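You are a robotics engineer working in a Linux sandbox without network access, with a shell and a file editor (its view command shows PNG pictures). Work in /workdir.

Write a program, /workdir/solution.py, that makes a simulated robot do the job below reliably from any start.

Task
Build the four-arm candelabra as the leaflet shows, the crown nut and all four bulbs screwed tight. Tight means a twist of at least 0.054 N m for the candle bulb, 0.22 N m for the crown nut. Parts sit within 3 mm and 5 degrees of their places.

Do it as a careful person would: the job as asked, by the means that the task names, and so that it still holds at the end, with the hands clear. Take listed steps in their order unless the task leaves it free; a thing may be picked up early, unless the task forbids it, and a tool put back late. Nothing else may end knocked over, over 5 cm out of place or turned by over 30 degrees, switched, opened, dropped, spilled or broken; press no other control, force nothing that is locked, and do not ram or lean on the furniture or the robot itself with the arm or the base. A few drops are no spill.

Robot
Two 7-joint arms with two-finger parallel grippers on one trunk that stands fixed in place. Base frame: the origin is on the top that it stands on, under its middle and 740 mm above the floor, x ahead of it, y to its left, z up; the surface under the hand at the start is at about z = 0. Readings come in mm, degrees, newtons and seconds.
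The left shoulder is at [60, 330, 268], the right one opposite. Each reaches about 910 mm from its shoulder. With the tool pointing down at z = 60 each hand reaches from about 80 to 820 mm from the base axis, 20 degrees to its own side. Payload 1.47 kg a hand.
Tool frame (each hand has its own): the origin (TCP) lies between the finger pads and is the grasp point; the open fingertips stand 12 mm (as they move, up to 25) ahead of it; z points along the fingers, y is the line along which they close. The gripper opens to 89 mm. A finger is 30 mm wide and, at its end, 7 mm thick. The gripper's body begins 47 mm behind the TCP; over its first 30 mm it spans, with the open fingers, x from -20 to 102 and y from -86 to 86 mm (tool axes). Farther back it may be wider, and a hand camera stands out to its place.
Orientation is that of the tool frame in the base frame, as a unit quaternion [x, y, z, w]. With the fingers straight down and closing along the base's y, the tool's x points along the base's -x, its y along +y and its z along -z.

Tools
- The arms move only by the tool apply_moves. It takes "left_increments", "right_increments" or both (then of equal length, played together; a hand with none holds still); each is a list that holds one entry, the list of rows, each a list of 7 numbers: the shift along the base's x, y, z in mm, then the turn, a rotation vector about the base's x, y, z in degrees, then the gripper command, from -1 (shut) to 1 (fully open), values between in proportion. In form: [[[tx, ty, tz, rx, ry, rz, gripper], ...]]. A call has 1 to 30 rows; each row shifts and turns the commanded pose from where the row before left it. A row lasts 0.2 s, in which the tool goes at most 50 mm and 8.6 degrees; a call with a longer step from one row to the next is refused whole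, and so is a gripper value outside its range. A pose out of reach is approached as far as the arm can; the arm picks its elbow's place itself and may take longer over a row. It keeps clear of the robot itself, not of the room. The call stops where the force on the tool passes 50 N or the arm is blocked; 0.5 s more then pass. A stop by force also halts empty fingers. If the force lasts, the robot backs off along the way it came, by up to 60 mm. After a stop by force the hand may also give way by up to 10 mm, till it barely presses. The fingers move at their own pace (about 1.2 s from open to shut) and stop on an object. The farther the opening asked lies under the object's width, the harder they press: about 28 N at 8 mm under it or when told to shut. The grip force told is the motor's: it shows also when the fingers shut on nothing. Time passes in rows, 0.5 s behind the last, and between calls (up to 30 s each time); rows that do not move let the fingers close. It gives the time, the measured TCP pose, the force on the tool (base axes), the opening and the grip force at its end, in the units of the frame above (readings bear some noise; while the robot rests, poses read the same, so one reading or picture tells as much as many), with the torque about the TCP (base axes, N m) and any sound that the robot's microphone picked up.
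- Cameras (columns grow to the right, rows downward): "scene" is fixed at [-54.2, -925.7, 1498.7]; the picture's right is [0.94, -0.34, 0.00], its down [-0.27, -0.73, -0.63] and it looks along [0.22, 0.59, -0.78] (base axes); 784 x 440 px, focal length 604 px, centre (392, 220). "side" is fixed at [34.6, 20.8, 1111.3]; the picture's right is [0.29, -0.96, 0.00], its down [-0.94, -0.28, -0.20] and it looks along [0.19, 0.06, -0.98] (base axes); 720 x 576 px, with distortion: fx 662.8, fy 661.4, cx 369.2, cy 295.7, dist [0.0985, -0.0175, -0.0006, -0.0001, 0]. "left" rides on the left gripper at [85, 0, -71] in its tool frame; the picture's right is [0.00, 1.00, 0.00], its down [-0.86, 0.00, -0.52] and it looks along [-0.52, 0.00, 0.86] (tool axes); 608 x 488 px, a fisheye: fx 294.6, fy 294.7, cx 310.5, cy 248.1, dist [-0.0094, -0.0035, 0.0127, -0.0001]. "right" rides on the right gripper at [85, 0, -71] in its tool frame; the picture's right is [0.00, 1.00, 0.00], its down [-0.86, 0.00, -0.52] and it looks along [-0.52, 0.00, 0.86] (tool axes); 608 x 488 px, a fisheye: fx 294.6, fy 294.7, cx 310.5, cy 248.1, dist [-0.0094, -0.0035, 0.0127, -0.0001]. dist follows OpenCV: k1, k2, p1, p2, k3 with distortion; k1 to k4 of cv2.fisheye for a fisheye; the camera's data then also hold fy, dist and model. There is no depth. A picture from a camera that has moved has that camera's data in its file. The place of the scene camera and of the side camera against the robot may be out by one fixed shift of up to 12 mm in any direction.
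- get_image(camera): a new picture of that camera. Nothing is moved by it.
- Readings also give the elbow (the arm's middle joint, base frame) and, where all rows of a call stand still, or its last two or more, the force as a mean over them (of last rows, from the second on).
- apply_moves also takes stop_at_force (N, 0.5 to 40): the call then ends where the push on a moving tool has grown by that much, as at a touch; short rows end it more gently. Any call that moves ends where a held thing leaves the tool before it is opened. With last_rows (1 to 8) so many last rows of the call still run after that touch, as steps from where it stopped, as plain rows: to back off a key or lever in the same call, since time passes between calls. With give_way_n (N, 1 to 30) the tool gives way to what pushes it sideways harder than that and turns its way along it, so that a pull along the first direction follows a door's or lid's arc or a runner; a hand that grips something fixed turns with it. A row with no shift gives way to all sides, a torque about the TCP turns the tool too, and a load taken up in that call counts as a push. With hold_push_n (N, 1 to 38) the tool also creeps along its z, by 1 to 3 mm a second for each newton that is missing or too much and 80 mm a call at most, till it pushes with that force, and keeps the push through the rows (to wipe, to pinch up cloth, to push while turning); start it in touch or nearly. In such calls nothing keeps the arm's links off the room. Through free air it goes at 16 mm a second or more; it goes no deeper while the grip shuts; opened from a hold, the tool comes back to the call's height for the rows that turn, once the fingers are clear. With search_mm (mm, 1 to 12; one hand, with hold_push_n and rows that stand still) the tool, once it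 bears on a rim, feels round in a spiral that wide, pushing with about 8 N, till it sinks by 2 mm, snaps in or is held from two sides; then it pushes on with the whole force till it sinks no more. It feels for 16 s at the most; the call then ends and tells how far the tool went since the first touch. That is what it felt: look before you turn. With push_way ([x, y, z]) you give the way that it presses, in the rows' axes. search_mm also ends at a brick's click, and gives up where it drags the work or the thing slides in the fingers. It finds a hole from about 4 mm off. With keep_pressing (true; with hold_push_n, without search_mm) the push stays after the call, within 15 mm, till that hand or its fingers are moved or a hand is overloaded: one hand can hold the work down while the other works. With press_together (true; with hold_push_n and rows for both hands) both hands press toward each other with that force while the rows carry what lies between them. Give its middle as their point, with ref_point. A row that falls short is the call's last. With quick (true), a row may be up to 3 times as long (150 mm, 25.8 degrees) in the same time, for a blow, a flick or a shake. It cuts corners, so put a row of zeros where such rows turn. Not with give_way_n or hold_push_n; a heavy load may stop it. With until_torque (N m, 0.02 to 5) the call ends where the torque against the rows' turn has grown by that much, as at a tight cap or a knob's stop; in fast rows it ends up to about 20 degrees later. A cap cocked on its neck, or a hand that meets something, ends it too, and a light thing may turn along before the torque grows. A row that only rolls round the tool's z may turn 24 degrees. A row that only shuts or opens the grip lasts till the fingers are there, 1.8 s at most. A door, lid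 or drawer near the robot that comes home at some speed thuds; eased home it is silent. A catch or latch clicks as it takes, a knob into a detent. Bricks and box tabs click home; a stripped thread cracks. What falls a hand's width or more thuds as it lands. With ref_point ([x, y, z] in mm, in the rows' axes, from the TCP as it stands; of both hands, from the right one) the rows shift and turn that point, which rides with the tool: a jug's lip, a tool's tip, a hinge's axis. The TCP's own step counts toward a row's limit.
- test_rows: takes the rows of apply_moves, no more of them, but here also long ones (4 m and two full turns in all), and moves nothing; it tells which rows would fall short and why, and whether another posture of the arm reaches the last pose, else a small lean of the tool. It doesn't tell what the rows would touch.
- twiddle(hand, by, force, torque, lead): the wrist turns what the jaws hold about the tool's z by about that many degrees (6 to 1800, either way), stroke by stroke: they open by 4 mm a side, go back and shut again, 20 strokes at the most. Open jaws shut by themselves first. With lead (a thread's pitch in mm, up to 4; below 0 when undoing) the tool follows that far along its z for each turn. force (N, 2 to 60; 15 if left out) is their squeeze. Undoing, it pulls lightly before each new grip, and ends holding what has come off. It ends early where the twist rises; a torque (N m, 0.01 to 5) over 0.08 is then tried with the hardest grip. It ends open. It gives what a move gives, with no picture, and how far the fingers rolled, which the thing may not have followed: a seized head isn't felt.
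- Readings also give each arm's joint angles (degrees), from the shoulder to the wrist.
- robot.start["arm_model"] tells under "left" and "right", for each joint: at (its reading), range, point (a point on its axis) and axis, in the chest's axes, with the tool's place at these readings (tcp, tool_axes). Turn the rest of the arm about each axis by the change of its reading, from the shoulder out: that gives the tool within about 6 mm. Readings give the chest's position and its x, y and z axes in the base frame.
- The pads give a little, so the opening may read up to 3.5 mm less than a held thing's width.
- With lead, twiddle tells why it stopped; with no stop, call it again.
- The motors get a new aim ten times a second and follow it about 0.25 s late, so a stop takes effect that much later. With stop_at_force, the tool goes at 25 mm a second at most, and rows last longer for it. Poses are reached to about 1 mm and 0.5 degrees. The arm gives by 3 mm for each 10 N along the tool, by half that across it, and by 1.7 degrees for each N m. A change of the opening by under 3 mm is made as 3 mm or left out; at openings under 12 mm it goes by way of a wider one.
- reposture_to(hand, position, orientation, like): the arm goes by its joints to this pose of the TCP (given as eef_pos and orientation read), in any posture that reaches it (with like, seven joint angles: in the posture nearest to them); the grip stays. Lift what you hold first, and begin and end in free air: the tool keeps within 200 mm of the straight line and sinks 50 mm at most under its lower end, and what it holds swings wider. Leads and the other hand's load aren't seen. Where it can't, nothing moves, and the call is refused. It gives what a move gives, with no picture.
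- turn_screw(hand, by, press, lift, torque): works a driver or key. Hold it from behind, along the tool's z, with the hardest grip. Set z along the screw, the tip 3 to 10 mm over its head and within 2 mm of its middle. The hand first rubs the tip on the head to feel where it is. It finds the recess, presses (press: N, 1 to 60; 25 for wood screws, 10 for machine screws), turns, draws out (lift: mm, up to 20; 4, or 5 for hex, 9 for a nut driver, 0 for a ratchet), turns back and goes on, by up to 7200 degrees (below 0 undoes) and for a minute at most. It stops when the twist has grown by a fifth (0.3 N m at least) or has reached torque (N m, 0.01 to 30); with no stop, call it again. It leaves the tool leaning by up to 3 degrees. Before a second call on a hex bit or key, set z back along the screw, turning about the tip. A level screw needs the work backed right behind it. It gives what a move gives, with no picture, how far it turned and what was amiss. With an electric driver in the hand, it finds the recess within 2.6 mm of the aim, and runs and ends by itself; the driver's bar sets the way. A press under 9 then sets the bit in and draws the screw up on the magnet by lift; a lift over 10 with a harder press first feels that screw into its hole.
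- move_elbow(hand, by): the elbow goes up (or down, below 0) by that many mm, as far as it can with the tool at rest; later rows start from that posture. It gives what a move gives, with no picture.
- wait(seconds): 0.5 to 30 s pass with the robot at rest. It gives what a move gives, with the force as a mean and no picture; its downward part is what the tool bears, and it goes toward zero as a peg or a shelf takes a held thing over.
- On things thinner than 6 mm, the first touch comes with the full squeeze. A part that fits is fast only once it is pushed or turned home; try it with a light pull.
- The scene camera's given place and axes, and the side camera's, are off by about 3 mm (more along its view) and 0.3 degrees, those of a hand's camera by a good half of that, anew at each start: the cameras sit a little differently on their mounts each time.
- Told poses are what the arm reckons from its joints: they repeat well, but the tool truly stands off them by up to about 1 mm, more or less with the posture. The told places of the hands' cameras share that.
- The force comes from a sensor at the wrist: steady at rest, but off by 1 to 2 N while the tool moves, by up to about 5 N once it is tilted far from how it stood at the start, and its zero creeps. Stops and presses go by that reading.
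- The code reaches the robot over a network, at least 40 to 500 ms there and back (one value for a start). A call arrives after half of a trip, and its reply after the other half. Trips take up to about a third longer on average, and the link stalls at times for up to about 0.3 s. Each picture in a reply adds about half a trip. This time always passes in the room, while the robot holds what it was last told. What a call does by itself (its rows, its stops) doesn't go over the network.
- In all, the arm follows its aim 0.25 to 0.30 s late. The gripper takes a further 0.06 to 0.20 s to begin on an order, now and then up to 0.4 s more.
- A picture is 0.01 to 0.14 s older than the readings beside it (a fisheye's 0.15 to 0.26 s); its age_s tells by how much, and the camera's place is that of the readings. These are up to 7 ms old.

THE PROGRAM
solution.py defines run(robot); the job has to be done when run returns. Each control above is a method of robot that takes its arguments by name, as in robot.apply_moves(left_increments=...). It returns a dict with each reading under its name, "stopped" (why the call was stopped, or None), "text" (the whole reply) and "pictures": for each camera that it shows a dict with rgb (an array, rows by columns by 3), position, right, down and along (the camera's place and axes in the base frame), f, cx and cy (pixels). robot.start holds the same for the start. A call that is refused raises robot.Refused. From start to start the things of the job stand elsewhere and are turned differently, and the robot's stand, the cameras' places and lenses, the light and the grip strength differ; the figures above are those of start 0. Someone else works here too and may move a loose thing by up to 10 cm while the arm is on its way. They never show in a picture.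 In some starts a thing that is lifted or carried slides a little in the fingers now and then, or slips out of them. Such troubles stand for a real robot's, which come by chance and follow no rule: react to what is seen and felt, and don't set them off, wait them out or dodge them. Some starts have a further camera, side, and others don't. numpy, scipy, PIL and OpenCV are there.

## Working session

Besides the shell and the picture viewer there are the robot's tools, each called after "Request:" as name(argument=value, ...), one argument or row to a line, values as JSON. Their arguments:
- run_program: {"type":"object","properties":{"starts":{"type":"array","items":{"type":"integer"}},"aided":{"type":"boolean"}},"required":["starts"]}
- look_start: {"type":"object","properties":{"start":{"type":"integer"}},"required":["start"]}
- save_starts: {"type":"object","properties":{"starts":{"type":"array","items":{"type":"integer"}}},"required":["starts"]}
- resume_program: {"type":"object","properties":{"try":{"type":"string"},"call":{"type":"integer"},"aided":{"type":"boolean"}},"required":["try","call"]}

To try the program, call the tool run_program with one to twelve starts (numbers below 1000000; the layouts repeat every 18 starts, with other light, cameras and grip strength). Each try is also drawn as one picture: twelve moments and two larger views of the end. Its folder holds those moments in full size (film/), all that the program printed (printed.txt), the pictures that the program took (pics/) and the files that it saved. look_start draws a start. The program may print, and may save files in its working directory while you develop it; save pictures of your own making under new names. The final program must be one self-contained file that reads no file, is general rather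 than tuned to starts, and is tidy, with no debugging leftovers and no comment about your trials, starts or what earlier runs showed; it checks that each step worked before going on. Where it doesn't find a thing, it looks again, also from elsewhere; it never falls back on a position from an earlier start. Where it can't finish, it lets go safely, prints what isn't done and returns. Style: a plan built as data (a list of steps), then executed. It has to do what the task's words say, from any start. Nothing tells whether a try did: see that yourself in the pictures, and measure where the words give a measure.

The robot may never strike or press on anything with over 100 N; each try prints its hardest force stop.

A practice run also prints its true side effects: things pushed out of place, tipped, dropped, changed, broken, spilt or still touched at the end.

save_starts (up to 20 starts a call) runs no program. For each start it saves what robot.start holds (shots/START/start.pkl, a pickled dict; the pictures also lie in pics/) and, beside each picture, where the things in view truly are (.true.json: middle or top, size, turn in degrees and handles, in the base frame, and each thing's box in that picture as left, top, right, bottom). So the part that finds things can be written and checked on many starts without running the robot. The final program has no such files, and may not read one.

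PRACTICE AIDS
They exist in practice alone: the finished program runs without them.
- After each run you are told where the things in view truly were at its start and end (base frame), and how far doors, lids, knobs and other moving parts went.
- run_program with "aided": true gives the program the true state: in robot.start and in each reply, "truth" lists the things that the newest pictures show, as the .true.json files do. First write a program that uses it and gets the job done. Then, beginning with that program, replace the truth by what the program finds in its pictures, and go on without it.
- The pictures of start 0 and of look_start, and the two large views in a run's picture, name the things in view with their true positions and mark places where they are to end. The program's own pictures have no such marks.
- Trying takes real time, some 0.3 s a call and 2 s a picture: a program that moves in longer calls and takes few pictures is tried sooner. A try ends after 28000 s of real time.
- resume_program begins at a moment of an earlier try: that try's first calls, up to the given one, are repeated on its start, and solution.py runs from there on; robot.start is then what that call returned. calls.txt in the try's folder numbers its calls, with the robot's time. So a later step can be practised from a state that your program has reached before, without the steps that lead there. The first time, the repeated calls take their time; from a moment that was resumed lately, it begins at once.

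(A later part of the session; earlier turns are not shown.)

View /workdir/v/m.png

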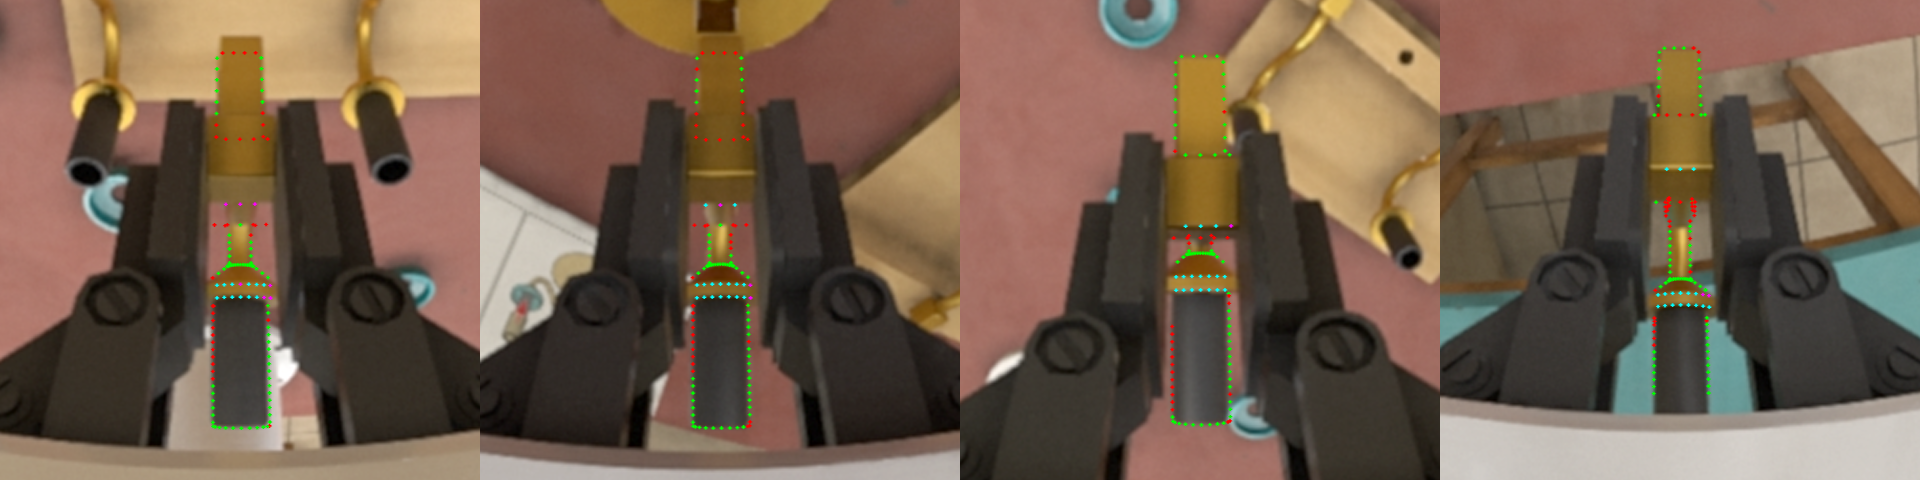

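```bash
cd /workdir; ls; wc -l src/*.py; cat mk.sh; cat src/a_*.py src/b_*.py
```

```text
dev
dump.py
mk.sh
pics
runs
shots
solution.py
src
start0
v
  168 src/a_geometry.py
  144 src/b_shapes.py
   66 src/c_view.py
  184 src/d_vision.py
   16 src/dev_hooks.py
  179 src/e_hand.py
  149 src/f_cell.py
  117 src/g_plan.py
  344 src/h_job.py
 1367 total
#!/bin/bash
# usage: mk.sh upto extra   -> dev solution.py
cd /workdir
( for f in src/?_*.py; do b=$(basename $f); [[ "${b:0:1}" > "$1" ]] || cat $f; done; cat src/dev_hooks.py; [ -n "$2" ] && cat $2 ) > solution.py
python3 -m py_compile solution.py && rm -rf __pycache__
"""Builds the four-arm candelabra: arms, crown nut, drip cups, sleeves and bulbs.

Lengths are mm and angles degrees. A pose of a hand is (x, y, z, yaw, lean x, lean y):
the tool points down, is leant by the lean vector and then turned about the vertical by yaw.
"""
import contextlib
import copy
import functools
import heapq
import itertools
from collections import namedtuple

import cv2
import numpy as np
from scipy import ndimage
from scipy.spatial import cKDTree
from scipy.spatial.transform import Rotation


# ---------------------------------------------------------------- geometry

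UP = np.array([0.0, 0.0, 1.0])
DOWN = np.diag([-1.0, 1.0, -1.0])


def turn(vector):
    return cv2.Rodrigues(np.radians(vector, dtype=float))[0]


def turn_of(matrix):
    return Rotation.from_matrix(matrix).as_rotvec(degrees=True)


def spin(angle):
    return turn([0, 0, angle])


def way(angle):
    angle = np.radians(angle)
    return np.stack([np.cos(angle), np.sin(angle), 0 * angle], -1)


def bearing(v):
    return np.degrees(np.arctan2(v[1], v[0]))


def length(v):
    return np.linalg.norm(v, axis=-1)


def unit(v):
    return v / (length(v)[..., None] + 1e-12)


def wrap(angle, period=360):
    return (angle + period / 2) % period - period / 2


def tilt(axis):
    return np.degrees(np.arccos(np.clip(axis[2], -1, 1)))


def swing(axis):
    """The shortest turn that takes the vertical to the axis."""
    return tilt(axis) * way(bearing(axis) + 90)


def grid(*axes):
    return np.stack(np.meshgrid(*axes, indexing="ij"), -1)


def spaced(low, high, step):
    """The middles of equal parts of a stretch, about a step apart."""
    count = max(1, round((high - low) / step))
    return low + (np.arange(count) + 0.5) * (high - low) / count


def thinned(points, step):
    """The indices of about one point to each cube of that side."""
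    return np.unique(np.round(points / step), axis=0, return_index=True)[1]


def box(x, y, z, step):
    """Points on the faces of a box."""
    points = grid(*[np.linspace(a, b, 2 + int(abs(b - a) / step)) for a, b in (x, y, z)])
    outer = np.ones(points.shape[:3], bool)
    outer[1:-1, 1:-1, 1:-1] = False
    return points[outer]


def pose_of(point, yaw, lean=(0, 0)):
    return np.array([*point, yaw, lean[0], lean[1]], float)


def axes_of(pose):
    return spin(pose[3]) @ turn([pose[4], pose[5], 0]) @ DOWN


def shifted(pose, shift):
    return pose + np.r_[shift, 0, 0, 0]


class Frame:
    """A rigid placement: axes R and origin p."""

    def __init__(self, R, p):
        self.R, self.p = np.array(R, float), np.array(p, float)

    def __call__(self, points):
        return points @ self.R.T + self.p

    def __matmul__(self, other):
        return Frame(self.R @ other.R, self(other.p))

    def inverse(self):
        return Frame(self.R.T, -self.p @ self.R)

    def moved(self, change):
        """Shifted and turned by six numbers in its own axes."""
        return self @ Frame(turn(change[3:]), change[:3])

    @property
    def axis(self):
        return self.R[:, 2]

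    @property
    def yaw(self):
        return bearing(self.R[:, 0])


def standing(point, yaw=0):
    return Frame(spin(yaw), point)


def frame_of(pose):
    return Frame(axes_of(pose), pose[:3])


def pose_near(frame, yaw):
    """A tool frame as the pose whose yaw is nearest to the one given."""
    level = frame.R @ DOWN
    lean = swing(level[:, 2])
    own = bearing((turn(-lean) @ level)[:, 0])
    return pose_of(frame.p, yaw + wrap(own - yaw), spin(-own) @ lean)


def backed(pose, distance):
    """The pose drawn back along the tool."""
    return shifted(pose, -distance * axes_of(pose)[:, 2])


def between(poses, step, degrees):
    """The poses from the first on through the others, no farther apart than the step and the degrees."""
    for a, b in zip(poses, poses[1:]):
        turned = abs(b[3] - a[3]) + length(b[4:] - a[4:])
        yield from np.linspace(a, b, 1 + int(np.ceil(max(length(b[:3] - a[:3]) / step, turned / degrees, 1))))[1:]


def cheapest_first(options, surcharge):
    """Gives (cost, option) pairs in the order of cost plus a surcharge that is worked out only when needed."""
    heap = [(cost, number, False, option) for number, (cost, option) in enumerate(options) if cost < np.inf]
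    heapq.heapify(heap)
    while heap:
        cost, number, full, option = heapq.heappop(heap)
        if full:
            yield cost, option
        elif (extra := surcharge(option)) < np.inf:
            heapq.heappush(heap, (cost + extra, number, True, option))


# ---------------------------------------------------------------- shapes

TABLE, GOLD, WOOD, TEAL, CREAM, DARK, WHITE, HIDDEN = 1, 2, 4, 8, 16, 32, 64, 128
GLINT_OR_SHADE = {TEAL: WHITE, WHITE: CREAM | DARK, CREAM: WHITE | WOOD | DARK}
ORIGIN = standing([0, 0, 0])


class Solid:
    """A closed profile of (radius, height) corners, outside upward, turned about the frame's z.

    With oblong it has four sides, and is that many times as long as wide.
    Each of its edges is a row of four vectors: a point, the tangent and the normals of the two faces.
    """

    def __init__(self, colour, profile, frame=ORIGIN, oblong=0):
        self.colour, self.frame, self.oblong = colour, frame, oblong
        self.corners = np.array(profile, float)
        self.steps = np.roll(self.corners, -1, 0) - self.corners
        sides = 4 if oblong else int(np.clip(2.5 * self.corners[:, 0].max(), 20, 96))
        half, normals, rows = 180 / sides, unit(self.steps[:, ::-1] * [1, -1]), []

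        def at(flat, angle):
            return flat[0] * way(angle) + flat[1] * UP

        for corner, step, normal, before in zip(self.corners, self.steps, normals, np.roll(normals, 1, 0)):
            width = corner[0] * np.tan(np.radians(half))
            if corner[0] > 0:
                rows += [[at(corner, 0) + [0, s, 0], way(90), at(before, 0), at(normal, 0)]
                         for s in spaced(-width, width, 2.5)]
            if corner[0] + step[0] / 2 > 0:
                rows += [[at((corner + s * unit(step)) / [np.cos(np.radians(half)), 1], half), at(unit(step), half),
                          at(normal, 0), at(normal, 2 * half)] for s in spaced(0, length(step), 2.5)]
        edges = np.concatenate([np.array(rows) @ spin(2 * half * k).T for k in range(sides)])
        edges[:, 0, 0] *= oblong or 1
        self.edges = carried(edges, frame)

    def contains(self, points):
        x, y, z = self.frame.inverse()(points).T
        r, inside = np.maximum(abs(x) / self.oblong, abs(y)) if self.oblong else np.hypot(x, y), np.zeros(len(z), bool)
        for (r0, z0), (dr, dz) in zip(self.corners, self.steps):
            if dz:
                inside ^= ((z0 > z) != (z0 + dz > z)) & (r < r0 + (z - z0) * dr / dz)
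        return inside


def carried(edges, frame):
    return edges @ frame.R.T + np.outer([1, 0, 0, 0], frame.p)


def tube(colour, radius, path):
    ends = np.array([[x, 0, z] for x, z in path], float)
    pieces = [Solid(colour, [(0, 0), (radius, 0), (radius, length(b - a)), (0, length(b - a))],
                    Frame(turn(swing(unit(b - a))), a)) for a, b in zip(ends, ends[1:])]
    for piece in pieces:
        piece.edges = piece.edges[abs(piece.edges[:, 1] @ piece.frame.axis) > 0.5]
    return pieces


class Shape:
    """What a kind of thing looks like; skin samples its surface. Furniture has a skin only."""

    def __init__(self, name, solids=(), skin=None, colour=None):
        self.name, self.solids = name, solids
        if solids:
            self.edges = np.concatenate([solid.edges for solid in solids])
            colours = np.concatenate([[solid.colour] * len(solid.edges) for solid in solids])
            self.edge_colours = np.array([colour | GLINT_OR_SHADE.get(colour, 0) for colour in colours])
            few = thinned(self.edges[:, 0], 3.5)
            self.skin, self.colours = self.edges[few, 0], colours[few]
        else:
            self.skin, self.colours = skin, np.full(len(skin), colour)
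        self.colour = np.bincount(self.colours).argmax()
        self.middle = (self.skin.min(0) + self.skin.max(0)) / 2


class Thing:
    def __init__(self, shape, frame):
        self.shape, self.frame = shape, frame

    @property
    def middle(self):
        return self.frame(self.shape.middle)

    @property
    def skin(self):
        return self.frame(self.shape.skin)


SOCKET_AT, HUB_TOP, HOLDER_AT = 21, 84, 88

ARM = Shape("arm", [
    Solid(GOLD, [(0, -20.7), (4.7, -20.7), (4.7, 0), (0, 0)], oblong=1),
    Solid(GOLD, [(0, 0), (6.8, 0), (6.8, 13.3), (0, 13.3)], standing([1.2, 0, 0]), oblong=1.15),
    *tube(GOLD, 3.6, [(9, 8.3), (27, 8.7), (41, 2), (51.2, -10.2), (67.8, -16.8), (81.3, -10.7), (88, 0.5), (88, 8)]),
    Solid(GOLD, [(0, 8), (4.5, 8), (13.9, 16.1), (13.9, 20.2), (0, 20.2)], standing([HOLDER_AT, 0, 0])),
    Solid(DARK, [(6.9, 20.2), (8.9, 20.2), (8.9, 62.1), (6.9, 62.1)], standing([HOLDER_AT, 0, 0]))])
STAND = Shape("stand", [
    Solid(GOLD, [(0, 0), (72, 0), (72, 4), (13, 21), (10, 32), (16, 42), (9, 55), (34, 55), (34, HUB_TOP),
                 (7.5, HUB_TOP), (7.5, 96), (4, 96), (4, 110), (0, 110)]),
    *[Solid(GOLD, [(5, 82), (5.1, 82), (5.1, HUB_TOP), (5, HUB_TOP)], standing(SOCKET_AT * way(90 * k)), oblong=1)
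      for k in range(4)]])
NUT = Shape("crown nut", [
    Solid(GOLD, [(0, 0), (29, 0), (29, 4), (13.8, 4), (13.8, 23.6), (5.5, 32.3), (2, 46), (0, 46)])])
CUP = Shape("drip cup", [
    Solid(TEAL, [(9.7, 0), (15, 0), (23.9, 4.6), (24.1, 14), (21.4, 14), (20.6, 5.9), (14, 3.8), (9.7, 3.8)])])
SLEEVE = Shape("sleeve", [Solid(CREAM, [(9.5, 0), (12.5, 0), (12.5, 38.2), (9.5, 38.2)])])
BULB = Shape("bulb", [Solid(WHITE, [(0, 0), (4, 0), (6.4, 3), (6.4, 17), (10.7, 21), (17, 34), (17.9, 44), (17.2, 53),
                                   (12.5, 66), (8.4, 76), (2, 86), (0, 86)])])
ARM_RACK = Shape("arm rack", colour=WOOD, skin=np.vstack(
    [box((-67, 67), (-114, 114), (10, 10), 5)] + [box((x - 13, x + 13), (-114, 114), (10, 36), 5) for x in (-45, 45)]))
BULB_RACK = Shape("bulb rack", colour=WOOD, skin=box((-30, 30), (-114, 114), (4, 24), 5))
LEAFLET = Shape("leaflet", colour=WHITE, skin=box((0, 0), (-208, 208), (0, 297), 6) @ turn([0, 27.5, 0]).T + 3 * UP)


# ---------------------------------------------------------------- the gripper

OPEN = 89.0


def fingertip(opening):
    """How far the fingertips stand ahead of the TCP."""
    return np.interp(opening, [0, 17, 44, 66, OPEN], [24.2, 24.8, 23.2, 19, 11.7])


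def jaw_boxes(opening):
    """The fingers, their links and the gripper's body, as spans along the tool's x, y and z."""
    inner, tip = opening / 2, fingertip(opening)
    jaw = [((-16, 16), (inner, inner + 7.5), (tip - 42, tip)),
           ((-11, 11), (inner + 4, inner + 14), (tip - 44, tip - 7)),
           ((-16, 16), (inner + 2, inner + 30), (tip - 58, tip - 42)),
           ((-16, 16), (inner + 8, 56 + opening / 3), (-90, tip - 58)),
           ((-22, 30), (0, 20), (-100, -48)), ((-22, 32), (20, 53), (-100, -48))]
    return jaw + [(x, (-y[1], -y[0]), z) for x, y, z in jaw]


WRIST = np.vstack([box((-58, -30), (-30, 30), (-122, -82), 8), box((30, 112), (-17, 17), (-130, -66), 8),
                   box((-38, 38), (-38, 38), (-185, -100), 12), box((-48, 48), (-48, 48), (-290, -185), 16)])


@functools.lru_cache(None)
def gripper_skin(opening):
    return np.vstack([box(*spans, 4 if spans[2][1] > 0 else 7) for spans in jaw_boxes(opening)] + [WRIST])
```

```bash
cd /workdir; cat src/c_*.py src/d_*.py
```

```text
# ---------------------------------------------------------------- pictures

CAMERA = Frame([[0, -0.8559, -0.5171], [1, 0, 0], [0, -0.5171, 0.8559]], [85, 0, -70.4])


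def colour_labels(rgb):
    """For each pixel, the colours that it may be of, judged against the table's in the same picture."""
    r, g, b = np.log(cv2.GaussianBlur(rgb.astype(np.float32), (0, 0), 0.7) + 2).transpose(2, 0, 1)
    tones = np.stack([r - g, g - b, (r + g + b) / 3])
    table = (tones[0] > 0.3) & (tones[1] < 0.5 * tones[0]) & (tones[2] > 3.6)
    usual = np.median(tones[:, table], 1) if table.mean() > 0.02 else np.array([0.49, 0.12, 4.43])
    red, yellow, light = tones - usual[:, None, None]
    neutral = (red > -0.78) & (red < -0.24)
    labels = (TABLE * ((red > -0.15) & (yellow < 0.16)) + GOLD * (yellow > 0.52) + TEAL * (red < -0.66)
              + WOOD * ((yellow > 0.2) & (yellow < 0.6) & (red > -0.33))
              + CREAM * (neutral & (yellow > -0.03) & (red + yellow < -0.05) & (light > -0.9))
              + WHITE * (neutral & (yellow < 0.07) & (light > -0.3))
              + DARK * ((light < -1.1) | neutral & (yellow < 0.1) & (light < -0.1)))
    return labels.astype(np.uint8)


def sampled(image, pixels):
    return cv2.remap(image, pixels.astype(np.float32), None, cv2.INTER_LINEAR)


class View:
    """A picture with its camera. A hand's camera comes with its mount's correction and the gripper's opening."""

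    def __init__(self, picture, mount=np.zeros(6), opening=None):
        told = np.array([picture["right"], picture["down"], picture["along"]]).T
        self.tool = Frame(Rotation.from_matrix(told).as_matrix(), picture["position"]) @ CAMERA.inverse()
        self.rgb = np.array(picture["rgb"], np.uint8)
        self.focal = np.array([picture["f"], picture.get("fy", picture["f"])])
        self.centre = np.array([picture["cx"], picture["cy"]])
        self.fisheye, self.dist = picture.get("model") == "fisheye", picture.get("dist", [0])
        self.mount, self.labels = mount, colour_labels(self.rgb)
        if opening is not None:
            rows, columns = np.indices(self.labels.shape)
            self.labels[np.hypot(columns - self.centre[0], rows - self.centre[1]) > 0.49 * len(columns[0])] = HIDDEN
            for spans in jaw_boxes(opening):
                self.cover(self.tool(box(*spans, 12)))

    @property
    def camera(self):
        return self.tool @ Frame(turn(self.mount[3:]) @ CAMERA.R, CAMERA.p + self.mount[:3])

    def pixels(self, points):
        q = self.camera.inverse()(points)
        r = np.hypot(q[..., 0], q[..., 1]) + 1e-9
        angle = np.minimum(np.arctan2(r, q[..., 2]), 1.4)
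        out = angle * np.polyval([*self.dist[::-1], 1], angle ** 2) if self.fisheye else np.tan(angle)
        return q[..., :2] * (out / r)[..., None] * self.focal + self.centre

    def cover(self, points):
        """Marks what lies behind a convex body as hidden."""
        hull = cv2.convexHull(np.round(self.pixels(points)).astype(np.int32))
        cv2.fillConvexPoly(self.labels, hull, HIDDEN)
        cv2.polylines(self.labels, [hull], True, HIDDEN, 3)

    def labels_at(self, pixels):
        rows, columns = self.labels.shape
        x, y = np.moveaxis(np.round(pixels).astype(int), -1, 0)
        within = (x > 0) & (x < columns - 1) & (y > 0) & (y < rows - 1)
        return np.where(within, self.labels[y * within, x * within], HIDDEN)


# ---------------------------------------------------------------- finding and measuring

def outline(view, things):
    """The edges of the things that the view shows, their colours, and which of them are contours."""
    edges = np.concatenate([carried(thing.shape.edges, thing.frame) for thing in things])
    colours = np.concatenate([thing.shape.edge_colours for thing in things])
    sight = unit(view.camera.p - edges[:, 0])
    facing = np.einsum("nfc,nc->nf", edges[:, 2:], sight) > 0
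    contour = facing[:, 0] != facing[:, 1]
    crease = facing.all(1) & (np.sum(edges[:, 2] * edges[:, 3], 1) < 0.72)
    shown = np.flatnonzero(contour | crease)
    shown = shown[view.labels_at(view.pixels(edges[shown, 0])) != HIDDEN]
    starts = edges[shown, 0] + 0.4 * (edges[shown, 2] + edges[shown, 3])
    rays = starts[:, None] + sight[shown, None] * np.geomspace(1.5, 110, 36)[:, None]
    blocked = np.zeros(rays.shape[:2], bool)
    for thing in things:
        points = thing.frame.inverse()(rays)
        near = ((points > thing.shape.skin.min(0) - 1) & (points < thing.shape.skin.max(0) + 1)).all(2)
        for solid in thing.shape.solids:
            blocked[near] |= solid.contains(points[near])
    shown = shown[~blocked.any(1)]
    return edges[shown], colours[shown], contour[shown]


def sightings(view, edges, colours, contour, reach):
    """Seeks each edge across itself, within reach pixels: where it is, its normal and a weight."""
    at = view.pixels(edges[:, 0])
    along = unit(view.pixels(edges[:, 0] + 0.1 * edges[:, 1]) - at)
    normal = along[:, ::-1] * [1, -1]
    outward = view.pixels(edges[:, 0] + 0.1 * (edges[:, 2] + edges[:, 3])) - at
    normal *= np.where(np.sum(normal * outward, 1, keepdims=True) < 0, -1, 1)
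    steps = np.arange(-reach - 2.5, reach + 2.6, 0.5)
    across = at[:, None] + normal[:, None] * steps[:, None]
    image = view.rgb.astype(np.float32)
    profile = sum(sampled(image, across + k * along[:, None]) for k in (-1, 0, 1)) / 3
    fall = length(profile[:, 2:-6] + profile[:, 3:-5] - profile[:, 5:-3] - profile[:, 6:-2]) / 3
    labels = view.labels_at(across)
    own = labels & colours[:, None] > 0
    inner, outer = own[:, :-8] | own[:, 2:-6], own[:, 8:]
    trust = np.where(contour[:, None], inner * (1 - 0.6 * outer), 0.4 * (inner | outer))
    trust = (trust * (labels[:, :-8] != HIDDEN) * (labels[:, 8:] != HIDDEN))[:, 1:-1]
    before, peak, after, steps = fall[:, :-2], fall[:, 1:-1], fall[:, 2:], steps[5:-5]
    score = np.sqrt(peak) * (peak >= before) * (peak >= after) * (peak > 7) * trust * (1 - 0.5 * (steps / reach) ** 2)
    best = np.arange(len(at)), score.argmax(1)
    shift = steps[best[1]] + 0.25 * (after - before)[best] / np.maximum((2 * peak - before - after)[best], 1e-3)
    weight = (score[best] > 0) * np.minimum(1, peak[best] / 25) * np.maximum(trust[best], 0.6)
    return at + normal * np.clip(shift, -reach - 1, reach + 1)[:, None], normal, weight


def solve(errors, weights, x, spread, scale):
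    """Robust least squares, with x held toward zero by its spread."""
    free = np.flatnonzero(spread)
    for _ in range(3):
        error = errors(x)
        slopes = np.stack([(errors(x + step) - error) / 0.01 for step in 0.01 * np.eye(len(x))[free]], 1)
        pull = slopes.T * weights / (1 + (error / scale) ** 2) / (3 * scale) ** 2
        hold = 1 / np.square(spread[free])
        x = x.copy()
        x[free] -= np.linalg.solve(pull @ slopes + np.diag(hold), pull @ error + x[free] * hold)
    return x


def fit(views, things, pivot, spread, reaches=(6, 4, 2, 2), within=np.inf):
    """Moves the things as one body till their edges fall on those in the views.

    spread tells how far they may shift along and turn about the pivot's axes; only edges within
    that distance of the pivot count.
    Gives the motion and the share of the contour that was found.
    """
    def motion(x):
        return pivot.moved(x) @ pivot.inverse()

    def errors(x):
        move = motion(x)
        return np.concatenate([np.sum((view.pixels(move(points)) - at) * normal, 1)
                               for view, points, at, normal, _, _ in seen])

    x = np.zeros(6)
    for reach in reaches:
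        seen = []
        for view in views:
            edges, colours, contour = outline(view, [Thing(t.shape, motion(x) @ t.frame) for t in things])
            near = length(edges[:, 0] - pivot.p) < within
            if near.any():
                seen.append((view, motion(x).inverse()(edges[near, 0]),
                             *sightings(view, edges[near], colours[near], contour[near], reach), contour[near]))
        if not seen:
            return ORIGIN, 0
        weights, contour = (np.concatenate([entry[k] for entry in seen]) for k in (4, 5))
        x = solve(errors, weights, x, np.array(spread, float), max(0.45, reach / 4))
    return motion(x), np.sum(contour & (weights > 0) & (abs(errors(x)) < 1.3)) / (contour.sum() + 8)


def probes(shape, rest):
    """Points on a shape that rests so, with their colours, and points beside it; all from its middle."""
    random = np.random.default_rng(0)
    skin = rest(shape.skin) - rest(shape.middle) * [1, 1, 0]
    margin = 6 if shape.solids else 12
    chosen, aside = random.choice(len(skin), 20000), margin * way(random.uniform(0, 360, 20000))
    rim = np.flatnonzero(cKDTree(skin[:, :2]).query((skin[chosen] + aside)[:, :2])[0] > 0.85 * margin)[:32]
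    anywhere = chosen[:16 if shape.solids else 0]
    return (np.vstack([skin[anywhere], skin[chosen[rim]] - 0.45 * aside[rim]]),
            shape.colours[np.r_[anywhere, chosen[rim]]], skin[chosen[rim]] + aside[rim])


def share(views, points, colours, unseen=0.4):
    """For each point, the share of the views that show it in that colour."""
    hits = seen = 0
    for view in views:
        labels = view.labels_at(view.pixels(points))
        hits, seen = hits + (labels & colours > 0), seen + (labels != HIDDEN)
    return np.where(seen, hits / np.maximum(seen, 1), unseen)


def guesses(views, shape, rest, spots, allowed, count):
    """The likeliest frames of a shape that rests so on one of the spots, a grid of table points."""
    inside, colours, beside = probes(shape, rest)
    there = share(views, spots + np.median(inside[:, 2]) * UP, shape.colour) > 0.4
    spots = spots[ndimage.binary_dilation(there, iterations=4) & allowed]
    round_one = shape in (NUT, CUP, SLEEVE, BULB, STAND) and abs(rest.axis[2]) > 0.99
    step = 360 if round_one else np.clip(300 / length(inside[:, :2]).max(), 3, 15)
    found = []
    for yaw in np.arange(0, 360, step):
        on, off = inside @ spin(yaw).T, beside @ spin(yaw).T
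        likely = spots[share(views, spots[:, None] + on[:6], colours[:6]).mean(1) > 0.45]
        scores = (share(views, likely[:, None] + on, colours).mean(1)
                  - (share(views, likely[:, None] + off, shape.colour) ** 2).mean(1))
        found += [(scores[k], likely[k], yaw) for k in np.flatnonzero(scores > 0.2)]
    best = []
    for score, spot, yaw in sorted(found, key=lambda entry: -entry[0]):
        if len(best) < count and all(length(spot - other) > 22 for other, _ in best):
            best.append((spot, standing(spot, yaw) @ standing(-rest(shape.middle) * [1, 1, 0]) @ rest))
            best[-1][1].score = score  #DEV
    return [frame for _, frame in best]


def finger_edges():
    """The sharp edges of the open fingers that a hand's own camera sees."""
    lines = [([16.5, 51.1, -3.9], [16.5, 51.1, 7.1], [0, 1, 0]), ([16.5, 47.1, 9.1], [16.5, 49.8, 9.1], [0, 0, 1]),
             ([-10, 44.4, 10.5], [10, 44.4, 10.5], [0, 0, 1]), ([-14.1, 44.4, -19.5], [-14.1, 44.4, 5.5], [0, -1, 0])]
    edges = np.array([[point, unit(np.subtract(b, a)), outward, outward]
                      for a, b, outward in lines for point in np.linspace(a, b, 10)])
    return np.concatenate([edges, edges * [1, -1, 1]])


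def calibrate(views, mount, stand):
    """Corrects a camera's mount, and the stand's frame, by the fingers and the stand in that camera's views."""
    bare = [copy.copy(view) for view in views]
    for view in bare:
        view.labels = colour_labels(view.rgb)
    fingers = finger_edges()

    def errors(x):
        mount[:] = x[:6]
        return np.concatenate([np.sum((view.pixels((holder or stand.moved(x[6:]))(points)) - at) * normal, 1)
                               for view, holder, points, at, normal, _ in seen])

    x = np.zeros(12)
    for reach in (10, 10, 6, 3, 2, 2):
        seen, frame = [], stand.moved(x[6:])
        for view, own in zip(views, bare):
            edges, colours, contour = outline(view, [Thing(STAND, frame)])
            seen.append((view, None, frame.inverse()(edges[:, 0]), *sightings(view, edges, colours, contour, reach)))
            seen.append((view, view.tool, fingers[:, 0], *sightings(
                own, carried(fingers, view.tool), np.full(len(fingers), DARK), np.ones(len(fingers), bool), reach)))
        weights = np.concatenate([entry[-1] for entry in seen])
        x = solve(errors, weights, x, np.array([2, 2, 2, 0.3, 0.3, 0.3, 5, 5, 1, 0, 0, 5]), max(0.45, reach / 4))
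        found = np.mean((weights > 0) & (abs(errors(x)) < 1.3))
    return stand.moved(x[6:]), found


def socket_yaw(views, stand):
    """The turn of the stand, within a quarter turn about its present one, at which its sockets look darkest."""
    yaws, light = stand.yaw + np.arange(-45, 45), 0
    for view in views:
        hub = stand.moved([0, 0, HUB_TOP, 0, 0, 0])
        hub = fit([view], [Thing(STAND, stand)], hub, [4, 4, 0, 0, 0, 0], (10, 6, 3))[0] @ hub
        points = hub.p + (SOCKET_AT * way(yaws[:, None] + [0, 90, 180, 270]))[:, :, None] + 2.5 * way(np.arange(6) * 60)
        pixels = view.pixels(points.reshape(len(yaws), -1, 3))
        if (view.labels_at(pixels) != HIDDEN).all():
            light = light + np.log(sampled(view.rgb[..., 1], pixels) + 5.0).mean(1)
    return yaws[np.argmin(ndimage.uniform_filter1d(light + 0.0 * yaws, 15, mode="wrap"))]
```

```bash
cd /workdir; cat src/e_*.py src/f_*.py
```

```text
# ---------------------------------------------------------------- hands

STILL = np.zeros(6)
WRIST_BACK, WRIST_ASIDE, ARM_LENGTH = 247, 76, 630
MID_WIND = 165
GIVE = np.array([0.15, 0.15, 0.3])


class Failed(Exception):
    """A try at a step did not work."""


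class Hand:
    """One arm with its gripper and camera.

    aim is the pose last commanded, held a thing in the tool's frame, and refuge the point in free air
    from which the hand went in among the things.
    """

    def __init__(self, robot, side):
        self.robot, self.side = robot, side
        self.sign = 1 if side == "left" else -1
        self.shoulder = np.array(robot.start["chest position"]) + [60, 330 * self.sign, 0]
        self.mount, self.offsets, self.held, self.refuge, self.parked = np.zeros(6), [], None, None, False
        self.call("wait", seconds=0.5)
        self.aim, self.opening = self.measured(), min(OPEN, self.width)

    def call(self, control, **arguments):
        try:
            self.reply = getattr(self.robot, control)(**arguments)
        except self.robot.Refused as refusal:
            raise Failed(f"the {self.side} arm refused: {refusal}")
        trace(self, control, arguments)  #DEV

    def read(self, name):
        return np.array(self.reply[f"{self.side}_{name}"], float)

    @property
    def width(self):
        return float(self.read("width"))

    @property
    def body(self):
        """Points on the gripper and on what it holds, in the tool's frame."""
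        return np.vstack([gripper_skin(round(self.width))] + ([self.held.skin] if self.held else []))

    def heading(self, point):
        return bearing(point[:3] - self.shoulder)

    def wind(self, pose):
        """How far the last joint is wound up in the pose: from about -15 to 345 degrees."""
        return self.sign * (pose[3] - self.heading(pose))

    def unwound(self, pose):
        """How much of a full clockwise stroke of the last joint the pose has used up."""
        return abs(self.wind(pose) - MID_WIND - 135 * self.sign)

    def posed(self, point, wind, lean=0):
        return pose_of(point, self.heading(point) + self.sign * wind, (0, lean))

    def pose_for(self, frame, wind=MID_WIND):
        return pose_near(frame, self.heading(frame.p) + self.sign * wind)

    def around(self, radius, heading, z):
        """A point by its distance from the arm's column and its angle toward the arm's own side."""
        return self.shoulder * [1, 1, 0] + radius * way(self.sign * heading) + z * UP

    def measured(self):
        frame = Frame(Rotation.from_quat(self.read("orientation")).as_matrix(), self.read("eef_pos"))
        return self.pose_for(frame, self.read("joint angles")[6] + 170)

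    def stretch(self, pose):
        """How far the pose needs the end of the forearm from the shoulder."""
        x, y, z = frame_of(pose).inverse()(self.shoulder)
        return np.hypot(np.hypot(x, y) - WRIST_ASIDE, z + WRIST_BACK)

    def strain(self, pose):
        """A cost for poses near the arm's limits or near the other arm's column; endless beyond them."""
        wrist, far = backed(pose, WRIST_BACK), self.stretch(pose)
        near = length(wrist[:2] - self.shoulder[:2])
        rival = min(length(point[:2] - self.shoulder[:2] * [1, -1]) for point in (pose, wrist))
        if near < 205 or far > ARM_LENGTH or rival < 215:
            return np.inf
        return (max(0, 240 - near) + max(0, far - 590) + max(0, 290 - rival)
                + max(0, abs(self.wind(pose) - MID_WIND) - 145)) / 20

    def way_over(self, start, goal, z):
        """Poses on an arc round the column from above the start to above the goal, at that height and in reach."""
        ends = np.array([[length((pose[:3] - self.shoulder)[:2]), self.heading(pose), self.wind(pose), *pose[4:]]
                         for pose in (start, goal)])
        count = 2 + int(max(abs(ends[1] - ends[0])[:3] / [150, 15, 45]))
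        for radius, heading, wind, *lean in np.linspace(*ends, count):
            pose = pose_of(self.around(radius, self.sign * heading, z), heading + self.sign * wind, lean)
            nearest = min(radius, (backed(pose, WRIST_BACK)[:3] - self.shoulder) @ way(heading))
            yield shifted(pose, way(heading) * (max(0, 235 - nearest) - 1.2 * max(0, self.stretch(pose) - 615)))

    def rows(self, goals, step, degrees):
        """Rows from the aim through the goals, rounded as the robot rounds them."""
        rows, at = [], frame_of(self.aim)
        for pose in between([self.aim, *goals], step, degrees):
            row = np.round(np.r_[pose[:3] - at.p, turn_of(axes_of(pose) @ at.R.T)], 1)
            at = Frame(turn(row[3:]) @ at.R, at.p + row[:3])
            rows.append(row)
        return rows

    def increments(self, rows):
        return {f"{self.side}_increments": [[[*map(float, row), 2 * self.opening / OPEN - 1] for row in rows]]}

    def reaches(self, goals):
        try:
            text = self.robot.test_rows(**self.increments(self.rows(goals, 400, 90)))["text"]
        except self.robot.Refused as refusal:
            say("   REFUSED", refusal)  #DEV
            return False
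        "fall short" in text and say("   unreachable", self.side, goals[-1], text[:300].replace("\n", " "))  #DEV
        return "fall short" not in text

    def move(self, *goals, step=40, degrees=8, rest=0, **options):
        """Moves through the goals and tells whether it arrived."""
        rows = self.rows(goals, step, degrees) + [STILL] * rest
        self.parked = False
        for first in range(0, len(rows), 30):
            self.call("apply_moves", **self.increments(rows[first:first + 30]), **options)
            if self.reply["stopped"]:
                break
        goal, now = goals[-1], self.measured()
        arrived = not self.reply["stopped"] and length(now[:3] - goal[:3]) < 6 and length(now[3:] - goal[3:]) < 3
        if arrived and "hold_push_n" not in options:
            self.aim = goal + 0.3 * (now - goal)
        else:
            self.aim = shifted(now, -GIVE * self.read("wrist_force"))
        if self.held and self.width < HANDLING[self.held.shape].width - 6:
            name, self.held = self.held.shape.name, None
            raise Failed(f"the {name} slipped out of the fingers")
        return arrived

    def go(self, *goals, **options):
        if not self.move(*goals, **options):
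            raise Failed(f"the {self.side} hand was held up")

    def grip(self, opening):
        self.opening = min(opening, OPEN)
        self.call("apply_moves", **self.increments([STILL]))

    def work(self, control, **arguments):
        """Runs one of the robot's own routines and takes over from where that leaves the hand."""
        self.call(control, hand=self.side, **arguments)
        self.aim = self.measured()
        self.opening = self.opening if self.held else min(OPEN, self.width)

    def carries(self):
        """Where the held thing is."""
        return frame_of(self.measured()) @ self.held.frame

    def look(self):
        picture = self.robot.get_image(camera=self.side)["pictures"][self.side]
        view = View(picture, self.mount, self.width)
        self.offsets.append(view.tool.p - self.read("eef_pos"))
        view.tool.p -= np.median(self.offsets, axis=0)
        keep(self, view, picture)  #DEV
        if self.held:
            self.gauge(view)
            for solid in self.held.shape.solids:
                view.cover((view.tool @ self.held.frame)(solid.edges[::5, 0]))
        return view

    def gauge(self, view):
        """Measures how the held thing lies between the fingers, where it may have slid or swung."""
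        thing, pads = Thing(self.held.shape, view.tool @ self.held.frame), view.tool.moved([0, 0, 12, 0, 0, 0])
        steady, kept = fit([view], [thing], pads, [1.5, 0.4, 0, 0, 0, 0], (4, 3, 2))
        motion, found = fit([view], [thing], pads, [2, 0.4, 3, 0.3, 5, 0], (10, 6, 4, 2, 2))
        change = pads.inverse() @ motion @ pads  #DEV
        say("   GAUGE", view.tag, thing.shape.name, kept, (pads.inverse() @ steady @ pads).p, found, change.p, turn_of(change.R))  #DEV
        if found < kept + 0.15 and length(steady(pads.p) - pads.p) < 1.6:
            motion, found = steady, kept
        if found > 0.3:
            self.held.frame = view.tool.inverse() @ motion @ thing.frame


# ---------------------------------------------------------------- the table and what is on it

# grip is the point of the part that the pads bear on and floor the least height of the fingers on it; entry and
# thread are the part's heights over its seat where it meets the rim and where its thread takes.
Handling = namedtuple("Handling", "count grip width floor seat entry thread pitch twist", defaults=(0, 0, 0))
HANDLING = {
    ARM: Handling(4, (8.7, 0, 11.3), 14, 1.3, (SOCKET_AT, 0, HUB_TOP), 21),
    NUT: Handling(1, (0, 0, 16.5), 28, 6.5, (0, 0, 97), 13, 9.3, 1.25, 0.35),
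    CUP: Handling(4, (0, 0, 9), 48, 3, (SOCKET_AT + HOLDER_AT, 0, 104), 42),
    SLEEVE: Handling(4, (0, 0, 28), 25, 13, (SOCKET_AT + HOLDER_AT, 0, 108), 38),
    BULB: Handling(4, (0, 0, 44), 35, 20, (SOCKET_AT + HOLDER_AT, 0, 130), 16, 7.3, 2.8, 0.1)}


def resting(shape, rotation):
    R = turn(rotation)
    return Frame(R, -UP * (shape.skin @ R.T)[:, 2].min())


RESTS = {ARM: [Frame(turn([0, 2, 0]), 36 * UP)], NUT: [ORIGIN], CUP: [ORIGIN], SLEEVE: [ORIGIN], BULB: [standing(8 * UP)]}
ROBOT = np.vstack([[x, y, z] + radius * way(np.arange(0, 360, 8))
                   for x, y, radius, top in [(60, 330, 62, 330), (60, -330, 62, 330), (0, 0, 48, 600)]
                   for z in range(0, top, 8)])
SURE = 0.48


class Cell:
    """What is known of the table and the things on it. fitted tells how high each part stands over its seat."""

    def __init__(self, start):
        self.furniture, self.loose, self.stand, self.fitted = [], [], None, {}
        spots = grid(np.arange(-500, 1200, 6.0), np.arange(-1000, 1200, 6.0), [0])[:, :, 0]
        views = [View(start["pictures"][camera]) for camera in ("scene", "left", "right")]
        top = ndimage.binary_opening(share(views, spots, TABLE, 0) > 0, np.ones((5, 5)))
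        patches = ndimage.label(top)[0]
        points = spots[patches == 1 + np.argmax(np.bincount(patches[top] - 1))]
        self.table = standing([0, 0, 0], min(np.arange(-75, 75, 0.5), key=lambda yaw: np.ptp(points @ way(yaw))))
        points = self.table.inverse()(points)
        self.far, self.ends = points[:, 0].max(), (points[:, 1].min(), points[:, 1].max())
        self.near = points[:, 0].min()

    def on_table(self, points):
        x, y, _ = np.moveaxis(self.table.inverse()(points), -1, 0)
        return (x > self.near) & (x < self.far) & (y > self.ends[0]) & (y < self.ends[1])

    def seat(self, shape, place):
        return self.stand @ standing(spin(90 * place) @ HANDLING[shape].seat, 90 * place)

    def part(self, shape, place):
        return Thing(shape, standing(self.fitted[shape, place] * UP) @ self.seat(shape, place))

    def candelabra(self):
        return [Thing(STAND, self.stand)] + [self.part(*key) for key in self.fitted] if self.stand else []

    def things(self):
        return self.furniture + self.candelabra() + self.loose

    def free_places(self, shape):
        return [place for place in range(HANDLING[shape].count) if (shape, place) not in self.fitted]

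    def missing(self, shape):
        return len(self.free_places(shape)) - sum(thing.shape is shape for thing in self.loose)

    def spots(self, step, centre=(400, 0, 0), radius=900):
        steps = np.arange(-radius, radius + 1.0, step)
        spots = grid(steps, steps, [0])[:, :, 0] + np.multiply(centre, [1, 1, 0])
        return spots, self.on_table(spots) & (length((spots - centre)[..., :2]) < radius)

    def find_furniture(self, views):
        self.furniture = []
        for shape, step in ((LEAFLET, 10), (ARM_RACK, 7), (BULB_RACK, 7)):
            spots, allowed = self.spots(step)
            for thing in self.furniture:
                allowed &= length((spots - thing.middle)[..., :2]) > 130
            self.furniture += [Thing(shape, frame) for frame in guesses(views, shape, ORIGIN, spots, allowed, 1)]

    def find_stand(self, views, *area):
        for frame in guesses(views, STAND, ORIGIN, *self.spots(5, *area), 3):
            motion, found = fit(views, [Thing(STAND, frame)], frame, [5, 5, 0, 0, 0, 0], (8, 5, 3, 2))
            if found > 0.35:
                self.stand = standing(motion(frame.p), self.stand.yaw if self.stand else 0)
                return True
        return False

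    def measure(self, views, thing):
        """Fits a loose thing to the views and gives the share of its contour that was found."""
        tilting = 0 if abs(thing.frame.axis[2]) > 0.999 and thing.shape not in (ARM, BULB) else 1.5
        pivot = standing(thing.frame.p)
        motion, found = fit(views, [thing], pivot, [4, 4, 0, tilting, tilting, 4], (7, 4, 2, 2))
        if found > SURE:
            thing.frame = motion @ thing.frame
        return found

    def search(self, views, shape, count, *area):
        """Adds up to so many things of that shape that are not known yet to the loose ones, and gives them."""
        spots, allowed = self.spots(4, *area)
        low = np.vstack([ROBOT] + [thing.skin for thing in self.things() if thing.shape in (LEAFLET, STAND)])
        taken = cKDTree(low[(low[:, 2] < 60)][:, :2])
        allowed[allowed] = taken.query(spots[allowed][:, :2], distance_upper_bound=9)[0] > 8
        rated, added = [], []
        for rest in RESTS[shape]:
            for frame in guesses(views, shape, rest, spots, allowed, HANDLING[shape].count + 4):
                thing = Thing(shape, frame)
                rated.append((self.measure(views, thing), thing))
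                0 and say("      guess", shape.name, thing.middle, frame.score, rated[-1][0])  #DEV
        for found, thing in sorted(rated, key=lambda entry: -entry[0]):
            if found > SURE and len(added) < count and all(length(thing.middle - t.middle) > 22 for t in self.loose):
                self.loose.append(thing)
                added.append(thing)
        return added

    def track(self, views):
        """Follows the candelabra through small shifts and tells whether it is still there."""
        motion, found = fit(views, self.candelabra(), self.stand, [3, 3, 0, 0, 0, 1], (8, 5, 3, 2))
        say("   TRACK", found, (self.stand.inverse() @ motion @ self.stand).p, motion.yaw)  #DEV
        if found > 0.4:
            self.stand = motion @ self.stand
        return found > 0.4

    def sight(self, views, shape, place):
        """The frame of a seat as the views show the candelabra close round it."""
        seat, things = self.seat(shape, place), self.candelabra()
        rim = standing(seat.p + HANDLING[shape].entry * UP)
        motion, found = fit(views, things, rim, [2, 2, 0, 0, 0, 0], (6, 3, 2), 58)
        say("   SIGHT", found, motion(rim.p) - rim.p)  #DEV
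        if found < 0.3:
            raise Failed(f"the place for the {shape.name} was not seen")
        return motion @ seat

    def obstacles(self, without=None, more=ROBOT[:0]):
        points = np.vstack([ROBOT, more] + [thing.skin for thing in self.things() if thing is not without])
        return cKDTree(points, balanced_tree=False, compact_nodes=False)

    def clearance(self, obstacles, body, poses, enough=25):
        """The least room between the body and anything else in these poses, up to what is enough.

        A wall is taken to stand behind the table, with fittings that jut out higher up.
        """
        for pose in poses:
            frame = frame_of(pose)
            wrist = self.table.inverse()(frame(-WRIST_BACK * UP))
            points = frame(body)
            enough = min(enough, frame(WRIST)[:, 2].min(), self.far + 20 - (points @ self.table.R[:, 0]).max(),
                         self.far - 30 - wrist[0] - 0.8 * max(0, wrist[2] - 480))
            if enough < 2:
                break
            enough = min(enough, obstacles.query(points, distance_upper_bound=enough)[0].min())
        return enough
```

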